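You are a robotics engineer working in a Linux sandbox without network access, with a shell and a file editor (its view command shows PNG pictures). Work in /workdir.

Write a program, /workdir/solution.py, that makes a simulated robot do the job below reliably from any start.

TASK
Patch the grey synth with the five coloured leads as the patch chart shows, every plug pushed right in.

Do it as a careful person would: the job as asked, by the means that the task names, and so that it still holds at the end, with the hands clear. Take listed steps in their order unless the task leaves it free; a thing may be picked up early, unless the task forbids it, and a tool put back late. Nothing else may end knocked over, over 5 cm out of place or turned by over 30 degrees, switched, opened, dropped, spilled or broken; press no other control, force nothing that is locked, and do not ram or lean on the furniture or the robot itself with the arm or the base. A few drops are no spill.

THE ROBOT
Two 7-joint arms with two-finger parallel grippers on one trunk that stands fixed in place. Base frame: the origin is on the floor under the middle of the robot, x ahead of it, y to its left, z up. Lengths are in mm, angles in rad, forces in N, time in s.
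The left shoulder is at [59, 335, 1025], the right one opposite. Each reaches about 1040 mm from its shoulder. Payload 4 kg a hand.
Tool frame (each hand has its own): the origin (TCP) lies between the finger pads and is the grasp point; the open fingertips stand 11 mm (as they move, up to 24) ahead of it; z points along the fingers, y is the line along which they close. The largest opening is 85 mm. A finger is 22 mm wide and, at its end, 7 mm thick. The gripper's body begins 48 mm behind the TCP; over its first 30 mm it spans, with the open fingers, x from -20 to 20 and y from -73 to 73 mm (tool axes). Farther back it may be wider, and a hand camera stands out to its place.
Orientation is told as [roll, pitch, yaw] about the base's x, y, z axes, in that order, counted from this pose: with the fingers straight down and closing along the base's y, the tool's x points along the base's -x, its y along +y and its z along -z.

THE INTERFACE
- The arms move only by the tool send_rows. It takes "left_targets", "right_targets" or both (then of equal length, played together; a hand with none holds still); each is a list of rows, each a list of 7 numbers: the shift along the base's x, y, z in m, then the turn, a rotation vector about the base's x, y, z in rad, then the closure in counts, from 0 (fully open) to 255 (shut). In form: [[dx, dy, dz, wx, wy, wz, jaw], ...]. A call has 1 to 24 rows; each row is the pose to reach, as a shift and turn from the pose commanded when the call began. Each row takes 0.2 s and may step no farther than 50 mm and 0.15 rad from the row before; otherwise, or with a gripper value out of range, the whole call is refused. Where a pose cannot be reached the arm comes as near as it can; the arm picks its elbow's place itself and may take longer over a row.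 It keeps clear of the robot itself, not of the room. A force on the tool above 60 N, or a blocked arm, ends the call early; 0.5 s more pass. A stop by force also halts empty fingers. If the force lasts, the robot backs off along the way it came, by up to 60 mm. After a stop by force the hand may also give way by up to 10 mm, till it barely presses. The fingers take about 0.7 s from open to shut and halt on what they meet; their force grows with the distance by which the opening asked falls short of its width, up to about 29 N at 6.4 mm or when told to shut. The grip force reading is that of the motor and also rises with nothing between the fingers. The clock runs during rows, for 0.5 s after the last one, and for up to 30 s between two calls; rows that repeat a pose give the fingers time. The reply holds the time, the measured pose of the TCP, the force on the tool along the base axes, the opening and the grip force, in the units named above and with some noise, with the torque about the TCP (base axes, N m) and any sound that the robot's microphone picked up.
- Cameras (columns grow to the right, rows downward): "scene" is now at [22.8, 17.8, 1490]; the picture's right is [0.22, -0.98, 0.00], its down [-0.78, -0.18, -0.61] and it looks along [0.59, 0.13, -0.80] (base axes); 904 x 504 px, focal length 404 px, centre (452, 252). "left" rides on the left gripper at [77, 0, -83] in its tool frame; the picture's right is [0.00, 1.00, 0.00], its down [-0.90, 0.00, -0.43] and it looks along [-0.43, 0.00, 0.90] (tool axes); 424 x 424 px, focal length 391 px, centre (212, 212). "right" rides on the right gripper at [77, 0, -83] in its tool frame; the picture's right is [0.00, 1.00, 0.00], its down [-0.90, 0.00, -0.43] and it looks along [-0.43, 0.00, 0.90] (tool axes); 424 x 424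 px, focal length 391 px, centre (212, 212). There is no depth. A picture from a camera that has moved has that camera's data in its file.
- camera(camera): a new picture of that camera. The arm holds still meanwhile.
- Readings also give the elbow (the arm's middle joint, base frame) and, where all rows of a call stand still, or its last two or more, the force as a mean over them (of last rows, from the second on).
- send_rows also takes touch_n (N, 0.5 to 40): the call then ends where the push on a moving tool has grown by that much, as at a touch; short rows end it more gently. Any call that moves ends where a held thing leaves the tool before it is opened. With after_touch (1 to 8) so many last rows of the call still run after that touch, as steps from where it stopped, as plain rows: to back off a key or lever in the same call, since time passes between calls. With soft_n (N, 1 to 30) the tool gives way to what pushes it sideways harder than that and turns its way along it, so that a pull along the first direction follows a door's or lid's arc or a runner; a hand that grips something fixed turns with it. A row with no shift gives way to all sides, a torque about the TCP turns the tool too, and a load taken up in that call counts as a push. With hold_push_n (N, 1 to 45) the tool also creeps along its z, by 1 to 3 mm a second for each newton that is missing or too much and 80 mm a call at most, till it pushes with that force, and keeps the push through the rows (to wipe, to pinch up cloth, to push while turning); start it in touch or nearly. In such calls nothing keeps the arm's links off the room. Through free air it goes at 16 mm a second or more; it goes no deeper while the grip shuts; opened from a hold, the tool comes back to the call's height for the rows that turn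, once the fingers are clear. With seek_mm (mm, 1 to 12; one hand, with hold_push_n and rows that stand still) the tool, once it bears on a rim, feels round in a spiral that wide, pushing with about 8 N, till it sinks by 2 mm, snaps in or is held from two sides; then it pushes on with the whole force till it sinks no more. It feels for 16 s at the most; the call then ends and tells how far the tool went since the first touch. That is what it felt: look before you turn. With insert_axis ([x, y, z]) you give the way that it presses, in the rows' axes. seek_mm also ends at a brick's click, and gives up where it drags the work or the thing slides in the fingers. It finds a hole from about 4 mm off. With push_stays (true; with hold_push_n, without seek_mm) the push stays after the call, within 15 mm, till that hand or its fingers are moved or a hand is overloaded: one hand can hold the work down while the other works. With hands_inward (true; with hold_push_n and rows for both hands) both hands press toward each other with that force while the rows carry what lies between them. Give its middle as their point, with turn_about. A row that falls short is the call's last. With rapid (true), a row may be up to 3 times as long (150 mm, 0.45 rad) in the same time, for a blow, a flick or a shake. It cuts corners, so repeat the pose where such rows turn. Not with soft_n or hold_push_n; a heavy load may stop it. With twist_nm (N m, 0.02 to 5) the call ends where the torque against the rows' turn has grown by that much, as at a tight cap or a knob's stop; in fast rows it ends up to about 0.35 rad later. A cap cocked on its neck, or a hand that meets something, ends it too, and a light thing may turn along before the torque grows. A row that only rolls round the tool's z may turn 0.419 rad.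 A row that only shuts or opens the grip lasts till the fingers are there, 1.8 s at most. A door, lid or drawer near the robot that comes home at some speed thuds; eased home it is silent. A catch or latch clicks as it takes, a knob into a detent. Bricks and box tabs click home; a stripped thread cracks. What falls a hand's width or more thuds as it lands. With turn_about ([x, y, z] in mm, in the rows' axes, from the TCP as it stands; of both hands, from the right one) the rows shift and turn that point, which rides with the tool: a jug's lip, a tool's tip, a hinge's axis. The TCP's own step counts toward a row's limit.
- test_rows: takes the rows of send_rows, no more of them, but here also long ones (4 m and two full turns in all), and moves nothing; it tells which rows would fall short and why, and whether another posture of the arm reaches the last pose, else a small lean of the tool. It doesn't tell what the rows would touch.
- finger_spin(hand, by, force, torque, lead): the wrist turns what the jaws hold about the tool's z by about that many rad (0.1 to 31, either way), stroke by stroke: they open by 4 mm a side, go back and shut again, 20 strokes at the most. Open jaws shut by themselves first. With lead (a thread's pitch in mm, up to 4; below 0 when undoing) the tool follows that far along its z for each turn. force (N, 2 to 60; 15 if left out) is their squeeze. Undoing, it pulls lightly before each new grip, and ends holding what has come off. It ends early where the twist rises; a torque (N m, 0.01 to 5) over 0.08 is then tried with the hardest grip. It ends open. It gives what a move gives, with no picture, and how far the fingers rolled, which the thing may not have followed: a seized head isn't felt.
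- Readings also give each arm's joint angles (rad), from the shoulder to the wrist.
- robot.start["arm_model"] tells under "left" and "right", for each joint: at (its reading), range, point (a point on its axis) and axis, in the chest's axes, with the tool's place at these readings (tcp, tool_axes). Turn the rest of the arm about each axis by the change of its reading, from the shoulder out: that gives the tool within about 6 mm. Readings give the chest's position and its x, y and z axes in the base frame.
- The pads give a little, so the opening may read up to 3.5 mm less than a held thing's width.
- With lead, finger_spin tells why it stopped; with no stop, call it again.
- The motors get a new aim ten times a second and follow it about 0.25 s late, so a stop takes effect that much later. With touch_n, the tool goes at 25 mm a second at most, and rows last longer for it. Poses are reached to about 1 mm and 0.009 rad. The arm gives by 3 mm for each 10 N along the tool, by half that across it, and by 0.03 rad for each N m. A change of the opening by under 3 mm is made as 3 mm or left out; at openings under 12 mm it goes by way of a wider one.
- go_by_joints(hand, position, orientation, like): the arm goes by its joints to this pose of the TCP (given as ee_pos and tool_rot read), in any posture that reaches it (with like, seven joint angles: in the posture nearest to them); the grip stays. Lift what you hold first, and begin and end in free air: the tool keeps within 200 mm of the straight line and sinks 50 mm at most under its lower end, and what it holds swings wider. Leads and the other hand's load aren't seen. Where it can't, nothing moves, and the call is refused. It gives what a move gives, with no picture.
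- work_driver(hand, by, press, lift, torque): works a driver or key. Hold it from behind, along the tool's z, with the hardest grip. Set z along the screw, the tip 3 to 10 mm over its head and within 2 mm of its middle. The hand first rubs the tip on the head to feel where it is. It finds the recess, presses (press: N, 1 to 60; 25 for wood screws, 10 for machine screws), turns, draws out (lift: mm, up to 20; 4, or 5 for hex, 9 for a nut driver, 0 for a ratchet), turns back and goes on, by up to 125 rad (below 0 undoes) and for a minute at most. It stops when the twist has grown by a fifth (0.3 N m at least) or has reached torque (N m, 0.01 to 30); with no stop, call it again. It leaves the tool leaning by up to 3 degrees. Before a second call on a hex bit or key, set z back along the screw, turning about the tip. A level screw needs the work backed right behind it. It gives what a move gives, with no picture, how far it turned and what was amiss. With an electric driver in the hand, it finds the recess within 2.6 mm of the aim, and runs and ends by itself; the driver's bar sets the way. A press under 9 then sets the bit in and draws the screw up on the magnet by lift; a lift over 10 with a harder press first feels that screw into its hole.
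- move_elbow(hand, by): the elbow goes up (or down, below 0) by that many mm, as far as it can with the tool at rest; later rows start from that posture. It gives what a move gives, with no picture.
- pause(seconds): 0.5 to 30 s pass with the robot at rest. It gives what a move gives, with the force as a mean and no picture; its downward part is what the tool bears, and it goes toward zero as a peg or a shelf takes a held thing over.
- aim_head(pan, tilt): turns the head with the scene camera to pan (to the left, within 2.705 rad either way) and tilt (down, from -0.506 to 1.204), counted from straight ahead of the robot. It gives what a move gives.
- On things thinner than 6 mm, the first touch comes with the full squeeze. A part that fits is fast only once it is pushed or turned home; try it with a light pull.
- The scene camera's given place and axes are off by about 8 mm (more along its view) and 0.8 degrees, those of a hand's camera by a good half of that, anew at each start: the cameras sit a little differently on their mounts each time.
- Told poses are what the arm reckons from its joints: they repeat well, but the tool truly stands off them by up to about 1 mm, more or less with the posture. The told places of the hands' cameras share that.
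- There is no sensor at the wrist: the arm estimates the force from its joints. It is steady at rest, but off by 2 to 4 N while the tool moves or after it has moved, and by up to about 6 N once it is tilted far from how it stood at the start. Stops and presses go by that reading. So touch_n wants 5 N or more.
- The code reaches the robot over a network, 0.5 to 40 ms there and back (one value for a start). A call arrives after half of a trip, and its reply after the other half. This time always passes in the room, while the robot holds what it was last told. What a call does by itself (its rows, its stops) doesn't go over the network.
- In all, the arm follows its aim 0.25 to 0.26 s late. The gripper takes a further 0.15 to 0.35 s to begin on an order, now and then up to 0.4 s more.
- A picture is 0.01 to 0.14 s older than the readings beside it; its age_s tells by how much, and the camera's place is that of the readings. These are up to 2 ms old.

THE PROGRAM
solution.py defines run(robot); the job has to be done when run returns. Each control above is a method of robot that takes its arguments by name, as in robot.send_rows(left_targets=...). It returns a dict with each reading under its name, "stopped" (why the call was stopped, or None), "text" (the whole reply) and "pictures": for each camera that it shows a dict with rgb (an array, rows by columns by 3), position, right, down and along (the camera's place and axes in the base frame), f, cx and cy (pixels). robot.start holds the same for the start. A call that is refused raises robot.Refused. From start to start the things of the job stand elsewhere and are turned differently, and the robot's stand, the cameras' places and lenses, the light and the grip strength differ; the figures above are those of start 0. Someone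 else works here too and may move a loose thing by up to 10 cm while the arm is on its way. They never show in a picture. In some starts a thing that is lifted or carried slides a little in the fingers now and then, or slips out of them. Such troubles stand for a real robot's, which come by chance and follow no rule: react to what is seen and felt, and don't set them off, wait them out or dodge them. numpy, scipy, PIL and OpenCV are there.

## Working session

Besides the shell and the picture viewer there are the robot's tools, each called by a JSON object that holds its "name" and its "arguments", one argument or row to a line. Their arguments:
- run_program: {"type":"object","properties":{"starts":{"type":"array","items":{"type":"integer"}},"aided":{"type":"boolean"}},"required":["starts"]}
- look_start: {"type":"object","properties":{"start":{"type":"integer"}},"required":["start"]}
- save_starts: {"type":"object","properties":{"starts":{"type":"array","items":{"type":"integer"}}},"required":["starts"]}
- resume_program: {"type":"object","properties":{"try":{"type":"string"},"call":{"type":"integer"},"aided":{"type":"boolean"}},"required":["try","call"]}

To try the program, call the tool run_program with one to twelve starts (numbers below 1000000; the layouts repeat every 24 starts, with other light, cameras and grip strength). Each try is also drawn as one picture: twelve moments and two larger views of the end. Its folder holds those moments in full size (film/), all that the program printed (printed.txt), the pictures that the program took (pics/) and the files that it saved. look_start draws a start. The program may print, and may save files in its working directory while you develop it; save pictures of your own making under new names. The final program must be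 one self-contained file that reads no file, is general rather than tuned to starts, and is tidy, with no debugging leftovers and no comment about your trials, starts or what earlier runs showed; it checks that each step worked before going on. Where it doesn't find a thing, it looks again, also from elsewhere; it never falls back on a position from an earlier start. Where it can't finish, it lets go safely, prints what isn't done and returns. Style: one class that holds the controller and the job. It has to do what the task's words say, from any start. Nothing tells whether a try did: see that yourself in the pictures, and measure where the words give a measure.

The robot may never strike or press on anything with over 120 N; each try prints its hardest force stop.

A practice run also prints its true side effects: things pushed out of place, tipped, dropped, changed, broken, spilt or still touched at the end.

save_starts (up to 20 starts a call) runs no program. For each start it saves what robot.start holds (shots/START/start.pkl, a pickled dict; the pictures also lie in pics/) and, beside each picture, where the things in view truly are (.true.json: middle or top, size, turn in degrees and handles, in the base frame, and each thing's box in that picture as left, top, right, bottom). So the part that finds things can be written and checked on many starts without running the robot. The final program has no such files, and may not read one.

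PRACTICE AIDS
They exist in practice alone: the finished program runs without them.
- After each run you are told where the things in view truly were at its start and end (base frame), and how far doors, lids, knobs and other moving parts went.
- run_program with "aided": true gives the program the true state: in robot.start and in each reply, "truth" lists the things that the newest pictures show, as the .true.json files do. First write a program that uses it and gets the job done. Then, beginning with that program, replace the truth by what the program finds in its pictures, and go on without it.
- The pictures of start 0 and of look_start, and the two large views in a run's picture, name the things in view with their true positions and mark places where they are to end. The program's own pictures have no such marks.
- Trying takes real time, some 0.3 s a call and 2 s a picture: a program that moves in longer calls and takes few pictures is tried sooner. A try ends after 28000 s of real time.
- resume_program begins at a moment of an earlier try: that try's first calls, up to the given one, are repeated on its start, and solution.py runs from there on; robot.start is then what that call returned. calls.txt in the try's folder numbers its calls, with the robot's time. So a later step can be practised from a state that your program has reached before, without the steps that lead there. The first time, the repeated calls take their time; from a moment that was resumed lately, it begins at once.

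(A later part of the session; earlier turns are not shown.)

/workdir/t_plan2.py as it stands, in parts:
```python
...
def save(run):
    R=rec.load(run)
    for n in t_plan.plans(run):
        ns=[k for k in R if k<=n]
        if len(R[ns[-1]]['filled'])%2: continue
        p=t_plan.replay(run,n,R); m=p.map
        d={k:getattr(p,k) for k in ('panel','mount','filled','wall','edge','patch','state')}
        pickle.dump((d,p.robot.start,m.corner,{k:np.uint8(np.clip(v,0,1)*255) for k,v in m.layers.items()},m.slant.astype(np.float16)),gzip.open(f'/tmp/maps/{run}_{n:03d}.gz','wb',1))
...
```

View /tmp/x1.png

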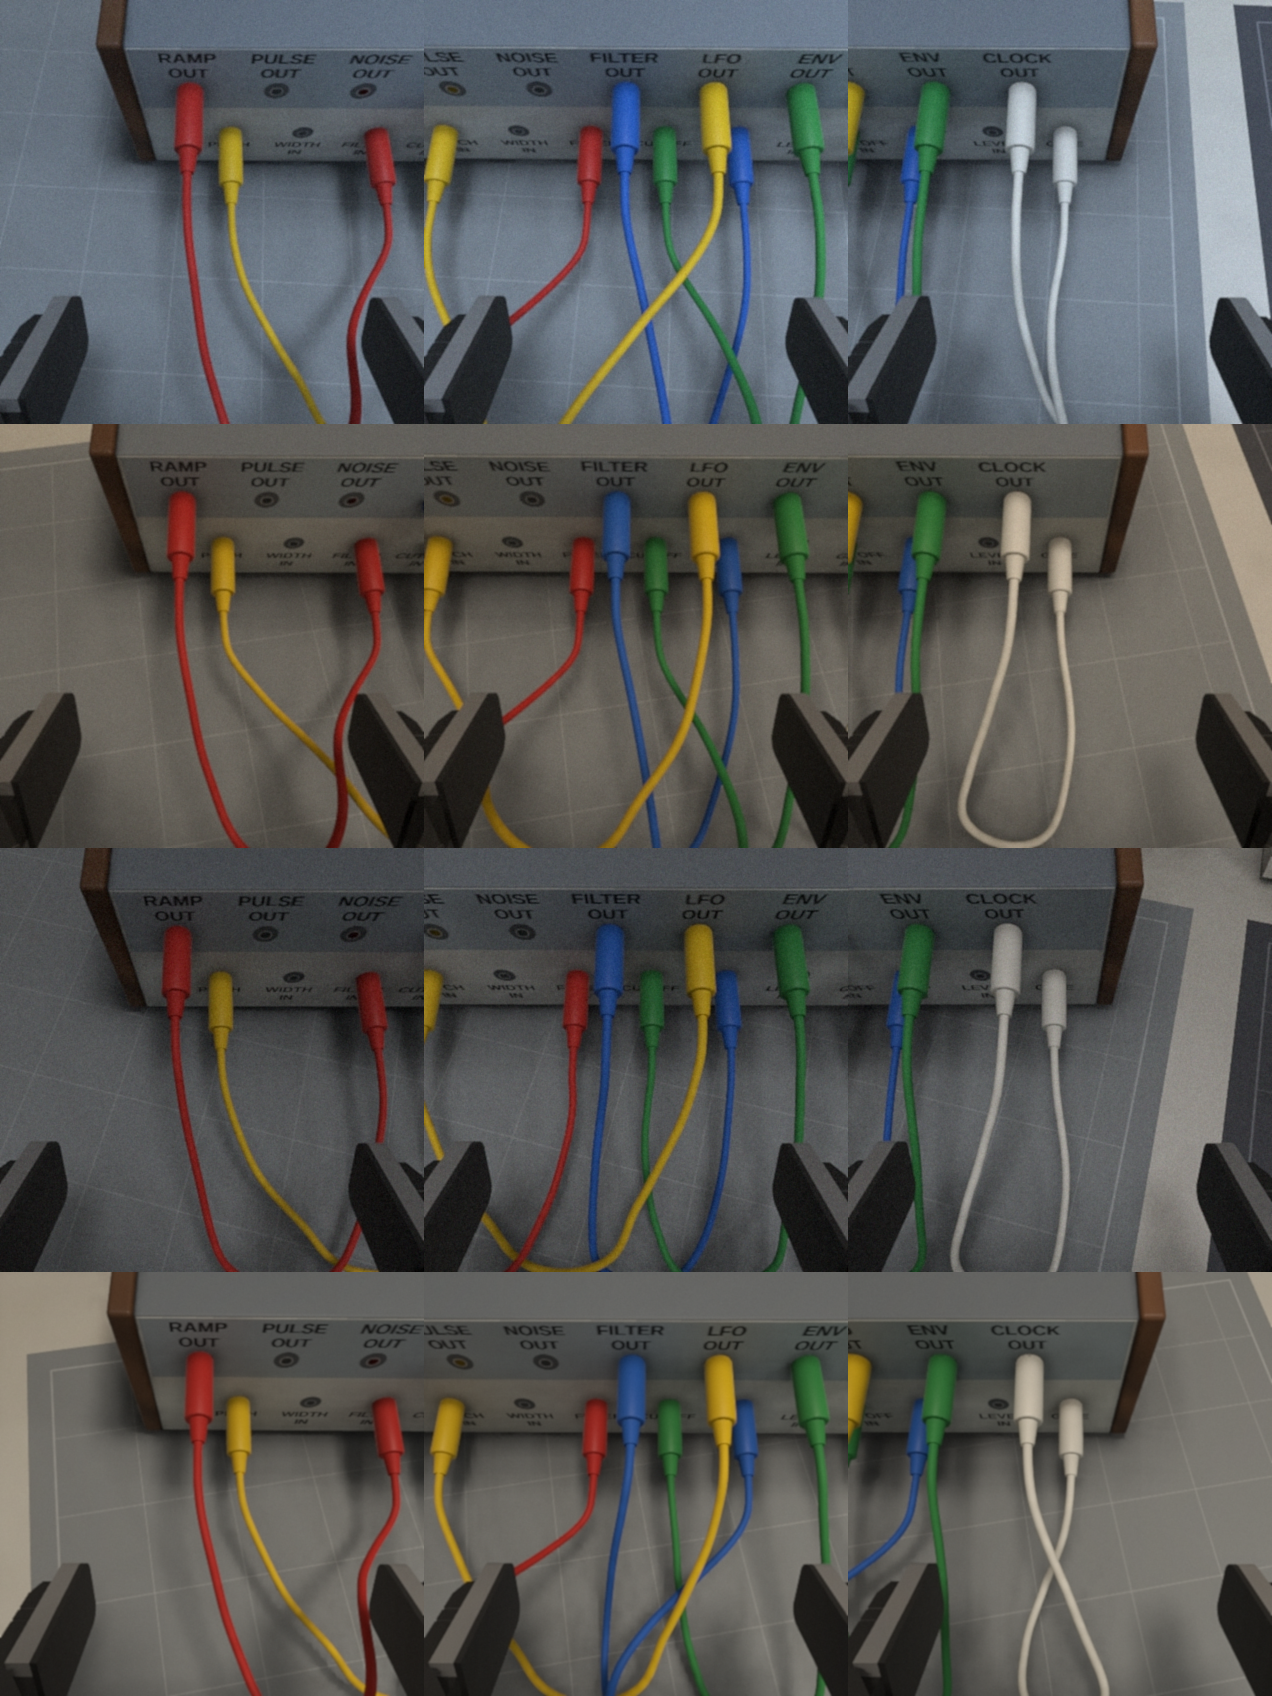

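View /tmp/x2.png

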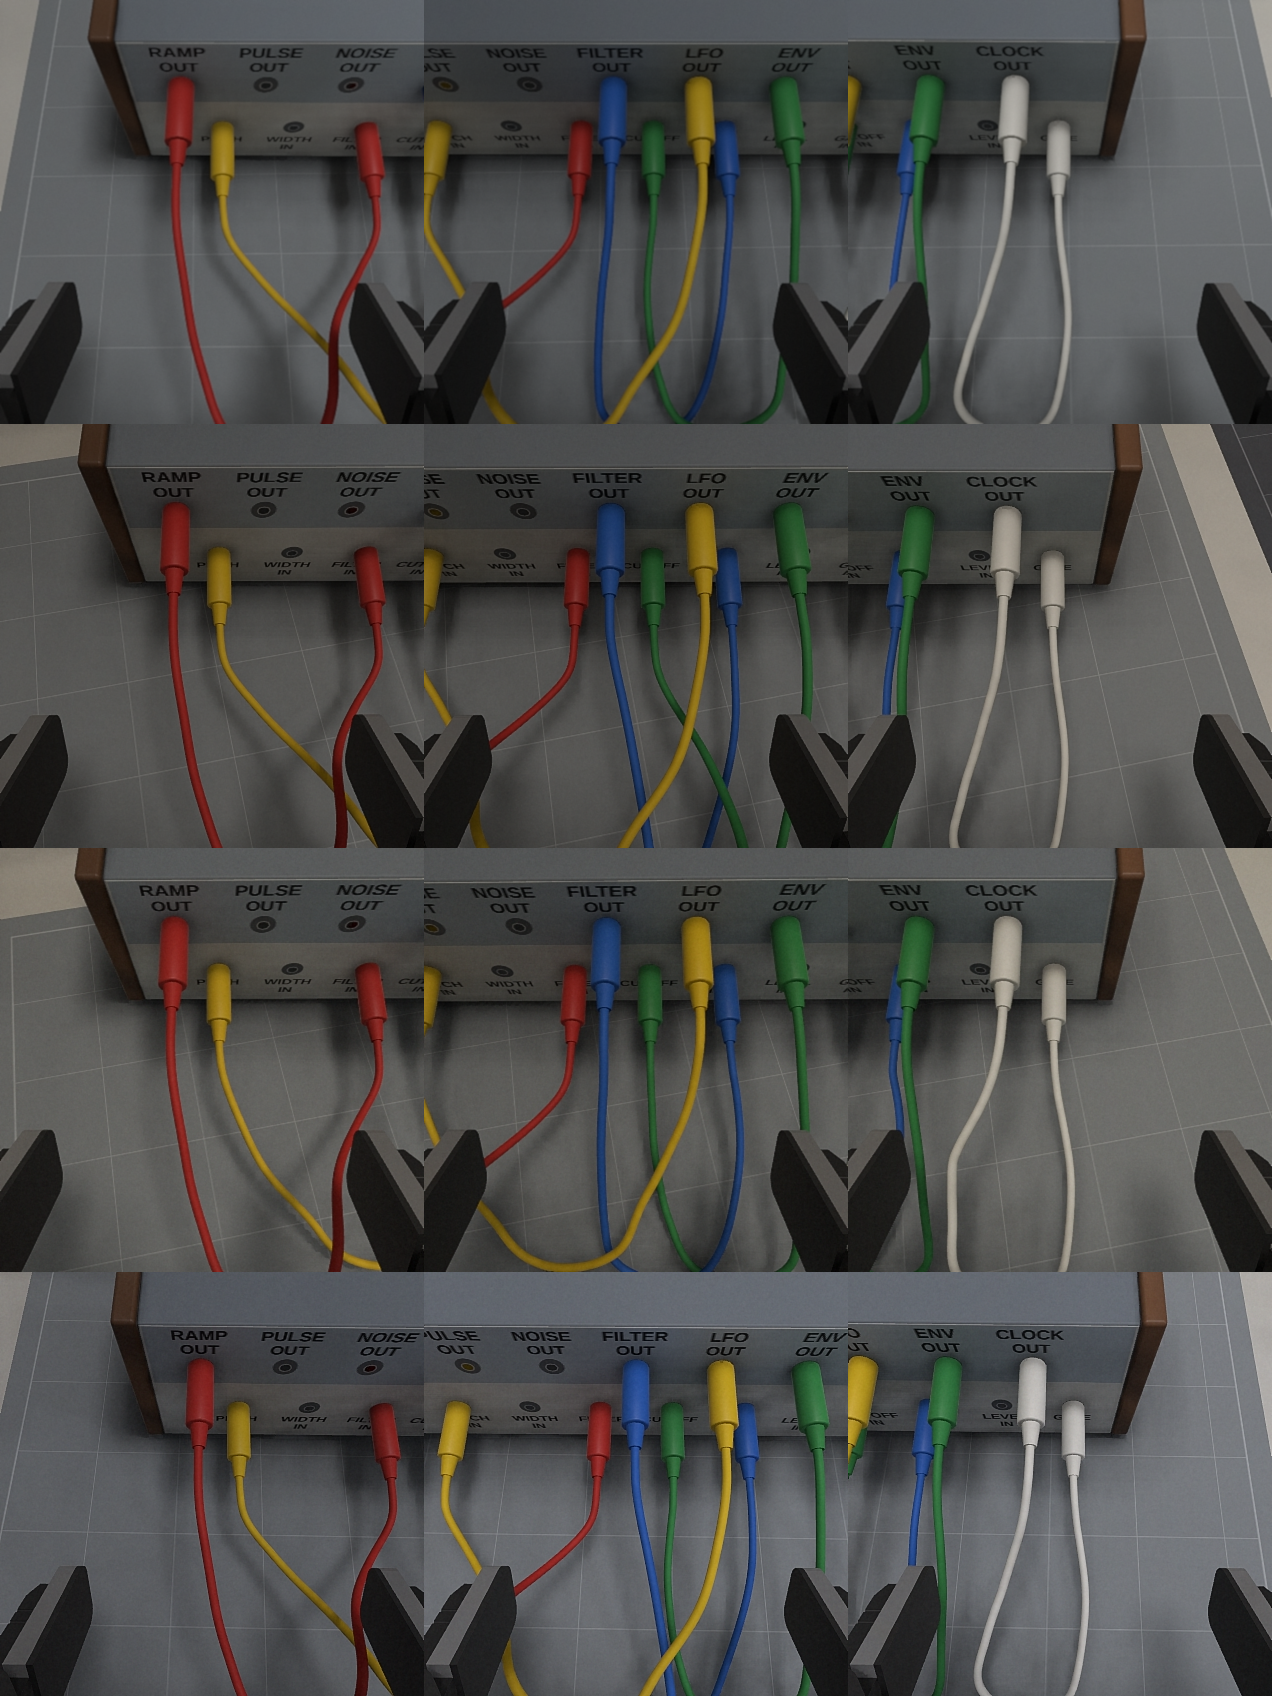

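View /tmp/x3.png

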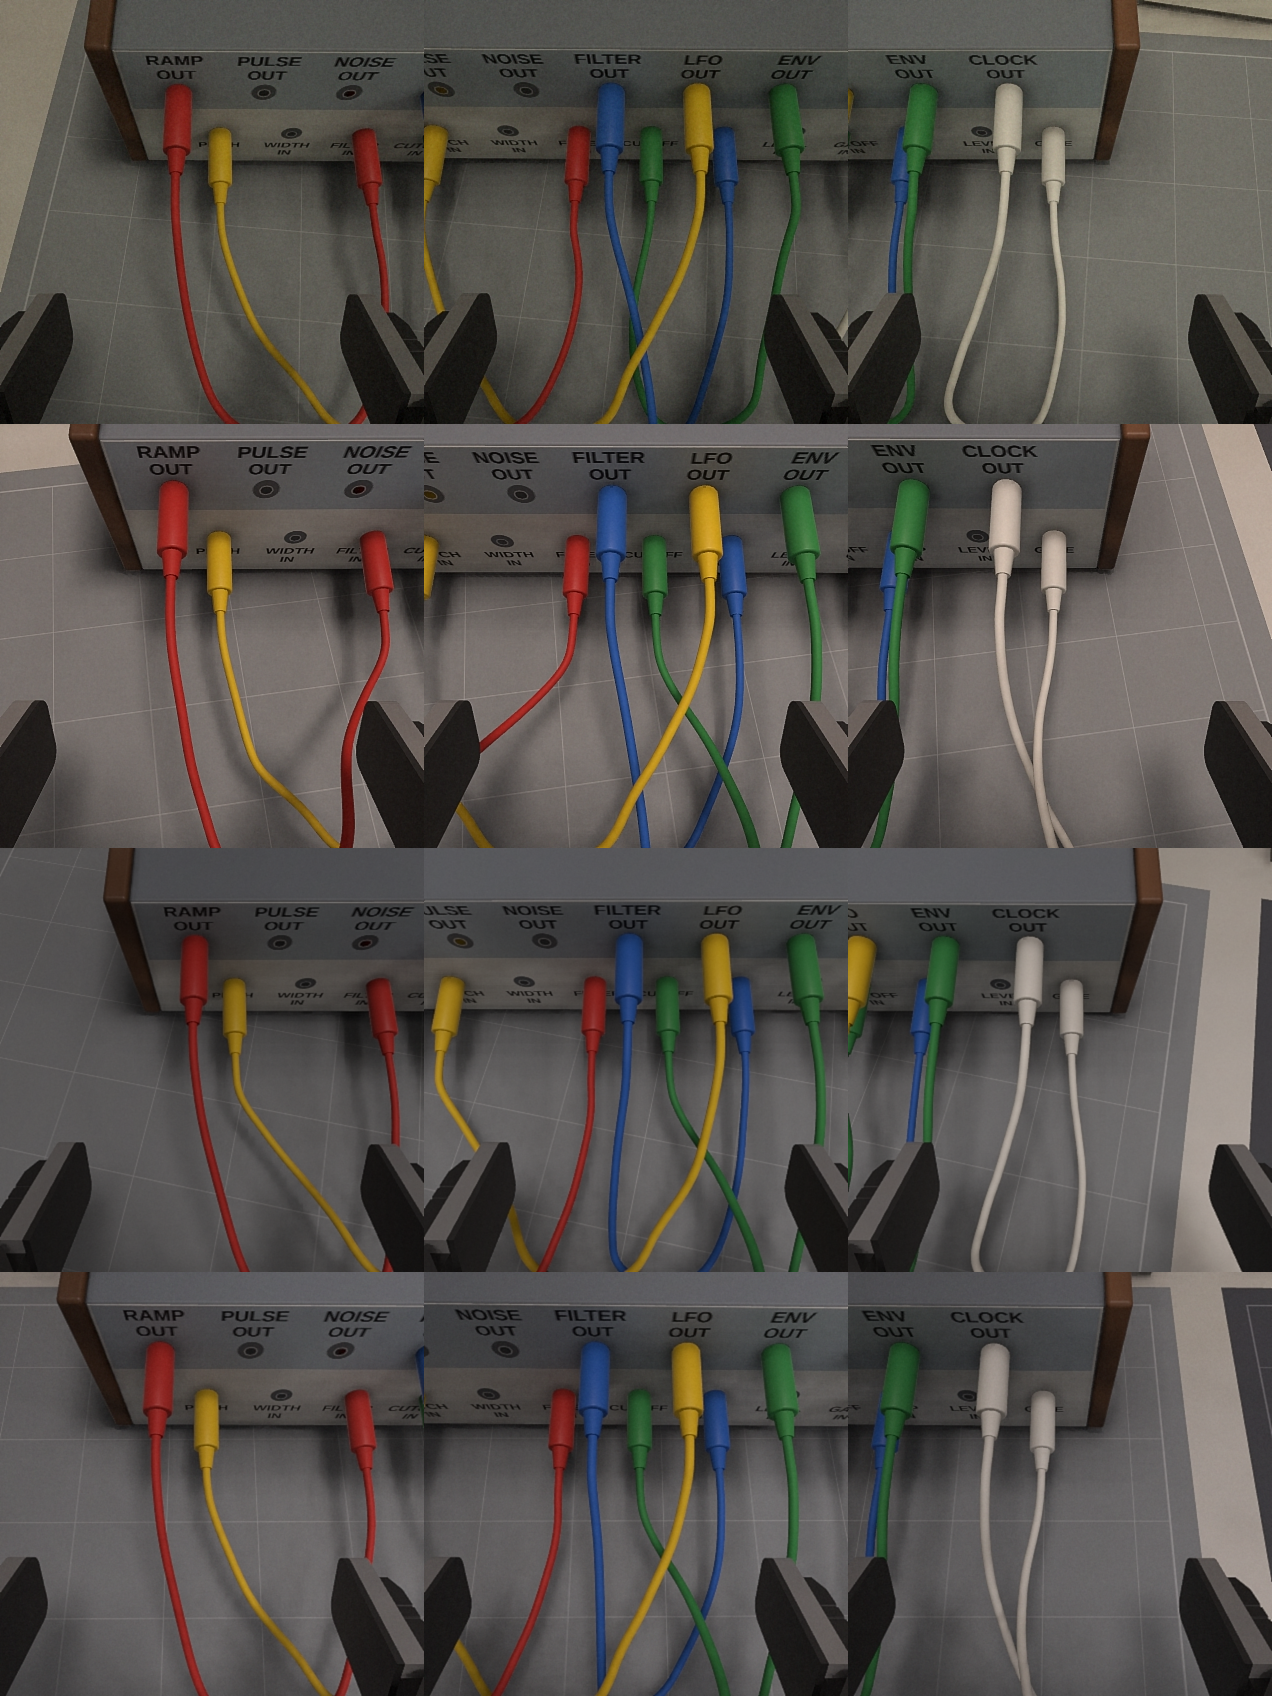

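```bash
cd /workdir && python3 -c "
from PIL import Image, ImageDraw
import glob
W=Image.new('RGB',(424*4,424*2))
for r,run in enumerate(['078_start840018','078_start840022']):
    fs=sorted(glob.glob(f'runs/{run}/pics/*_left.png'))[1:5]
    for i,f in enumerate(fs):
        W.paste(Image.open(f).convert('RGB'),(424*i,424*r))
W.save('/tmp/c.png')
for run in ['077_start840008','077_start840020','077_start840021']:
    fs=sorted(glob.glob(f'runs/{run}/pics/*_left.png'))[5:]
    n=len(fs); c=12; s=160
    W=Image.new('RGB',(s*c,s*((n+c-1)//c)))
    for i,f in enumerate(fs):
        im=Image.open(f).convert('RGB').resize((s,s),Image.LANCZOS)
        ImageDraw.Draw(im).text((3,3),f.split('/')[-1][:3],fill=(255,255,0))
        W.paste(im,(s*(i%c),s*(i//c)))
    W.save(f'/tmp/{run}.png')
"
```

```text
(no output)
```

View /tmp/c.png

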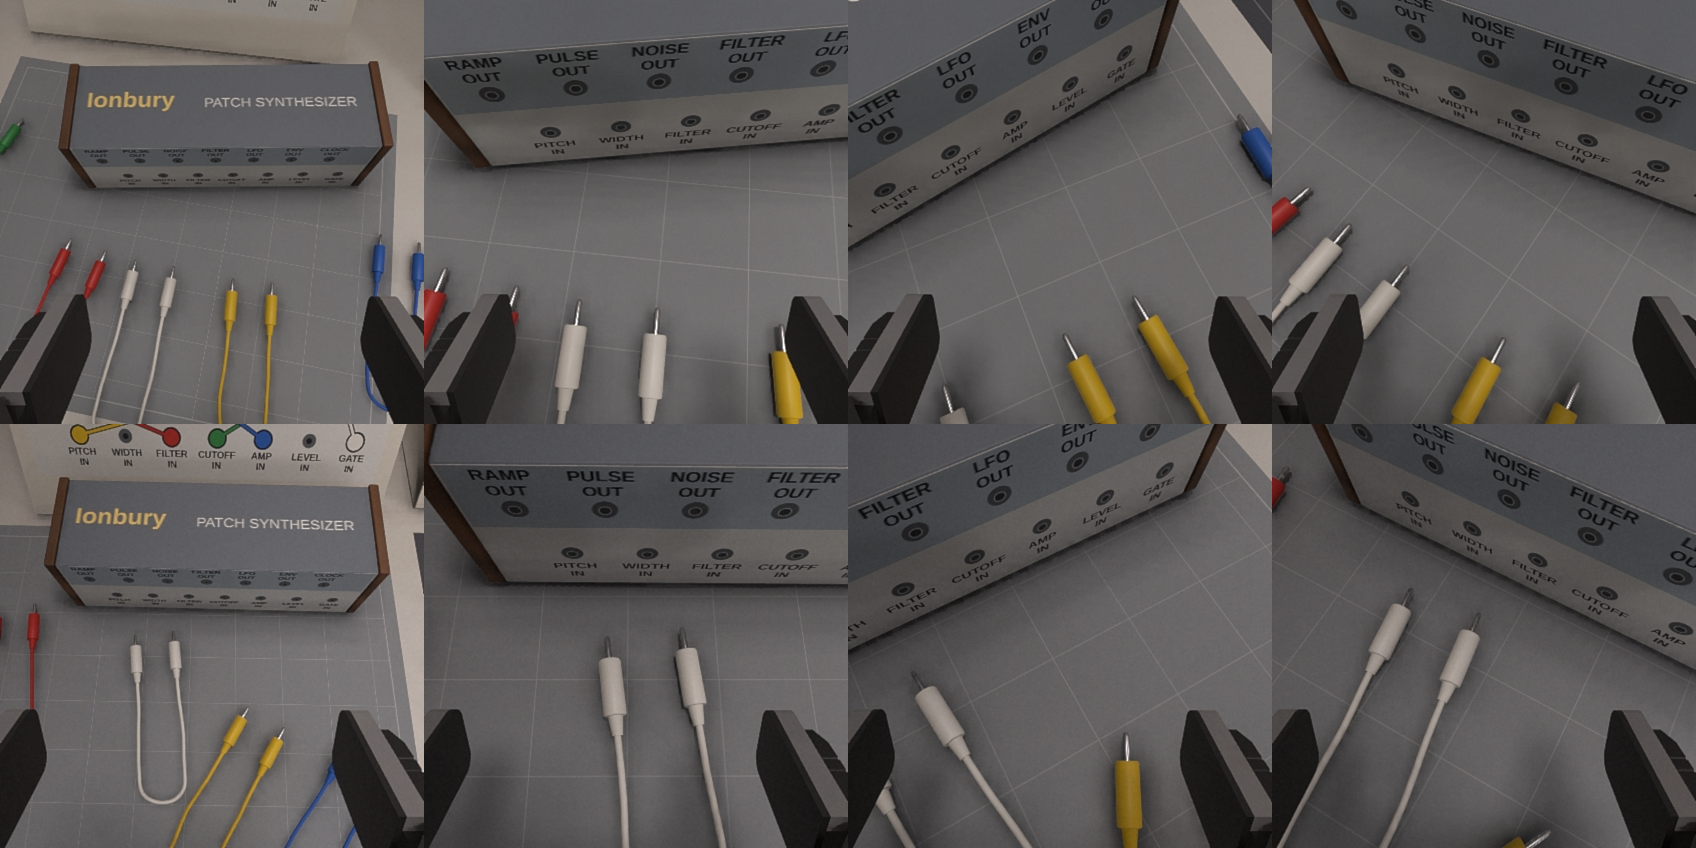

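View /tmp/077_start840008.png

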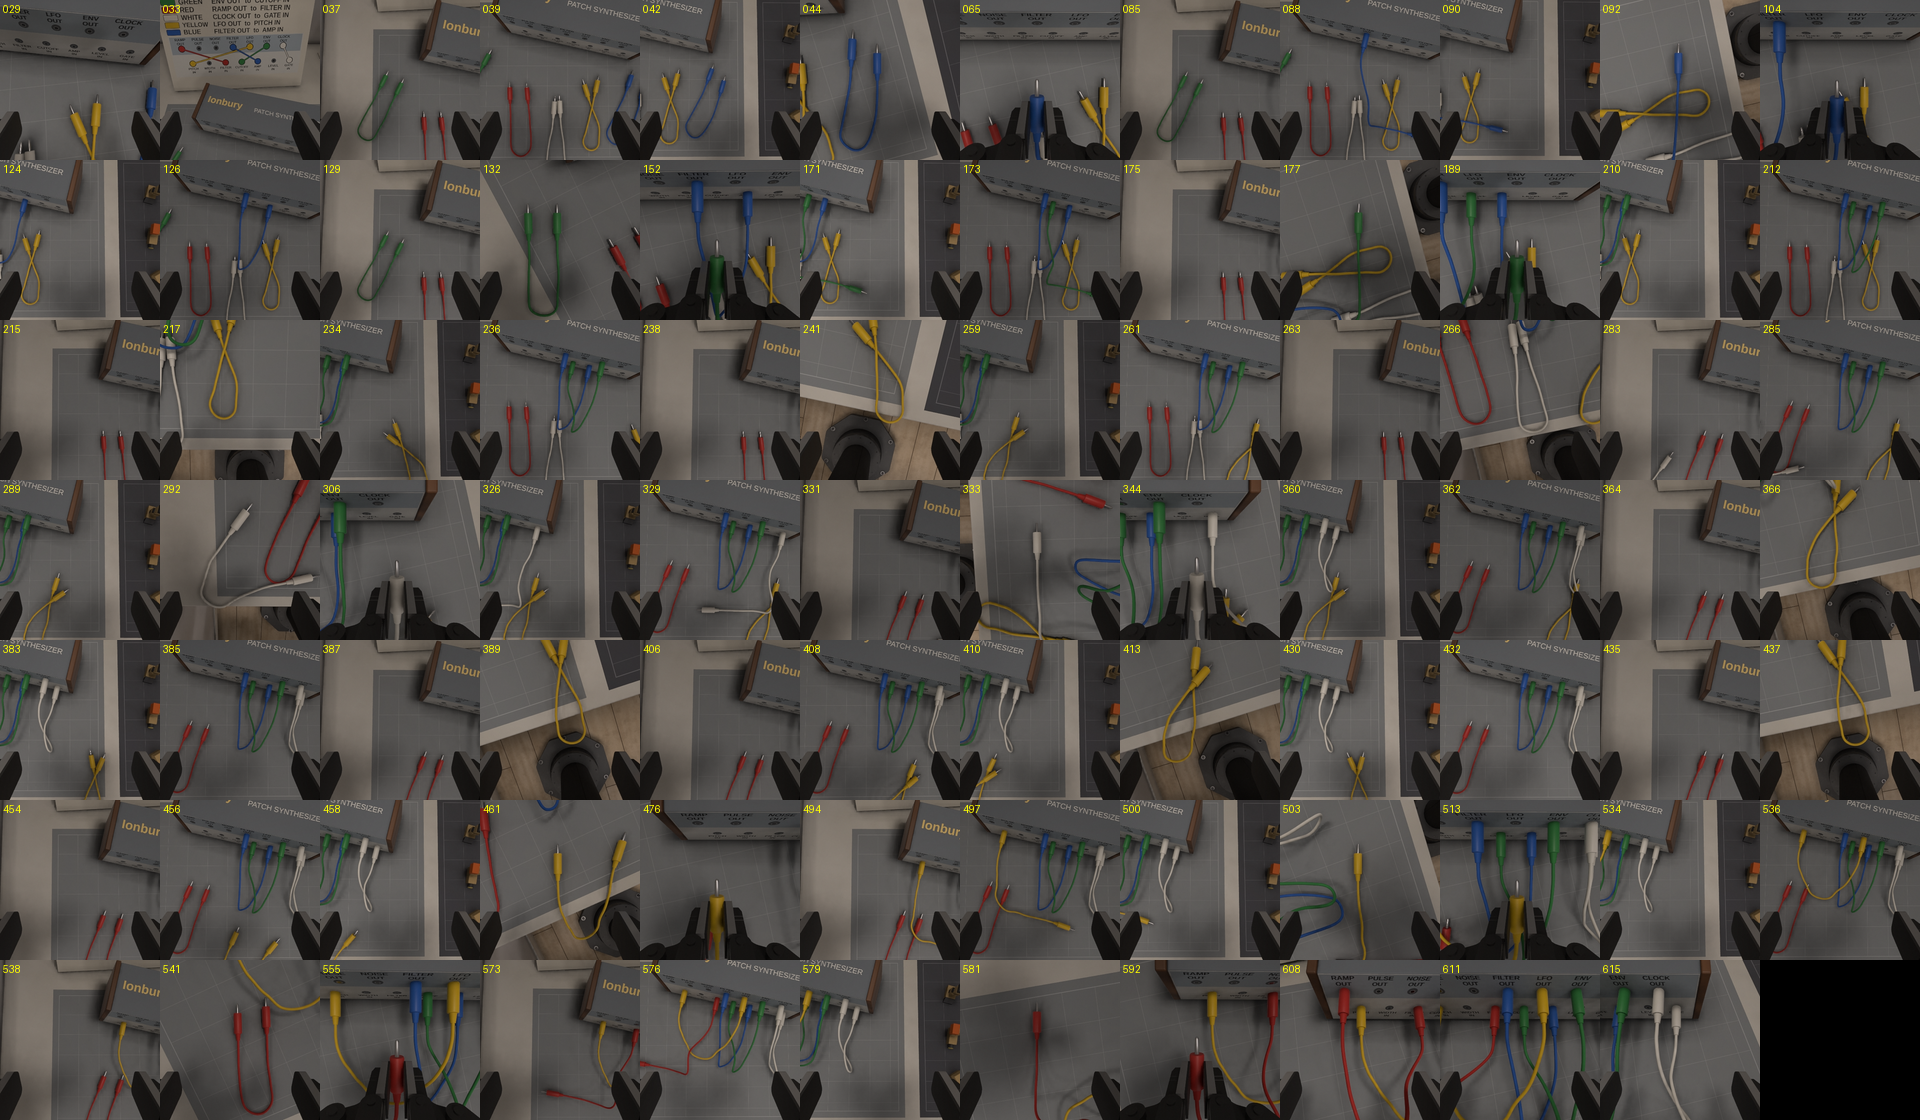

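View /tmp/077_start840020.png

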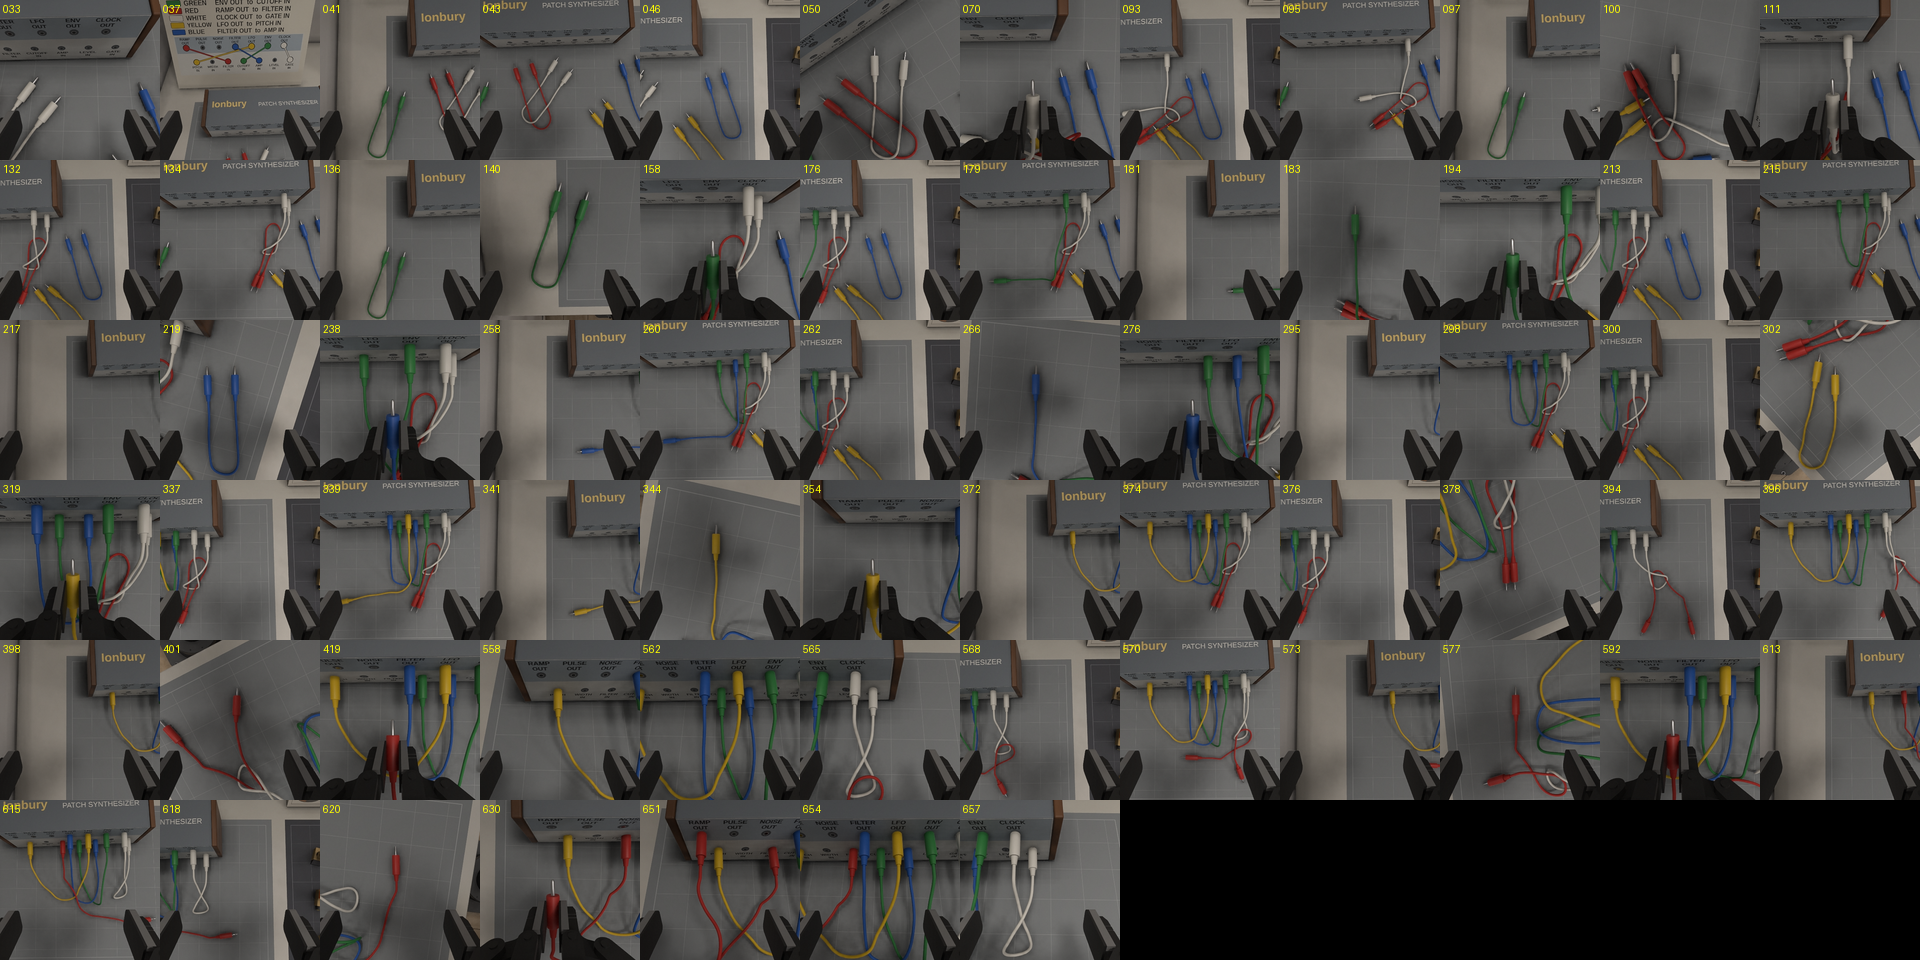

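View /tmp/077_start840021.png

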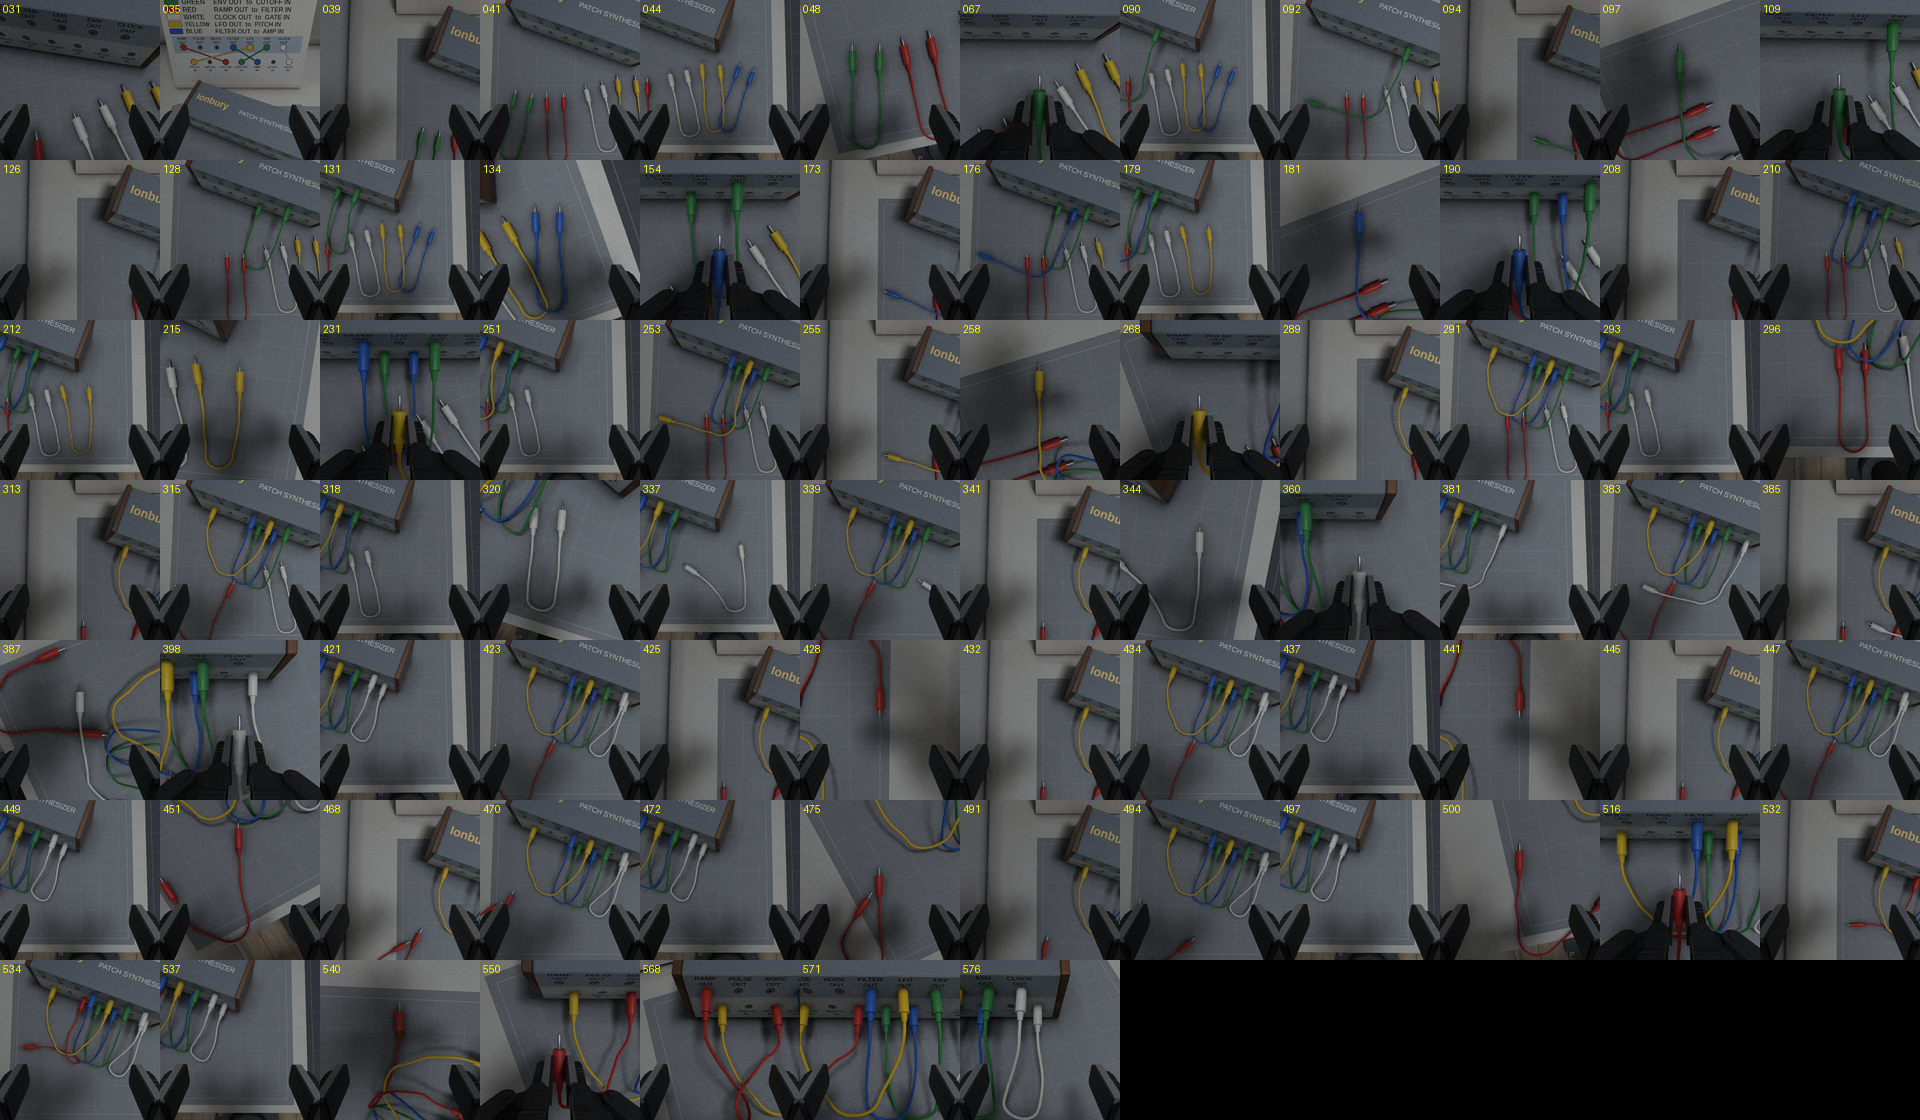

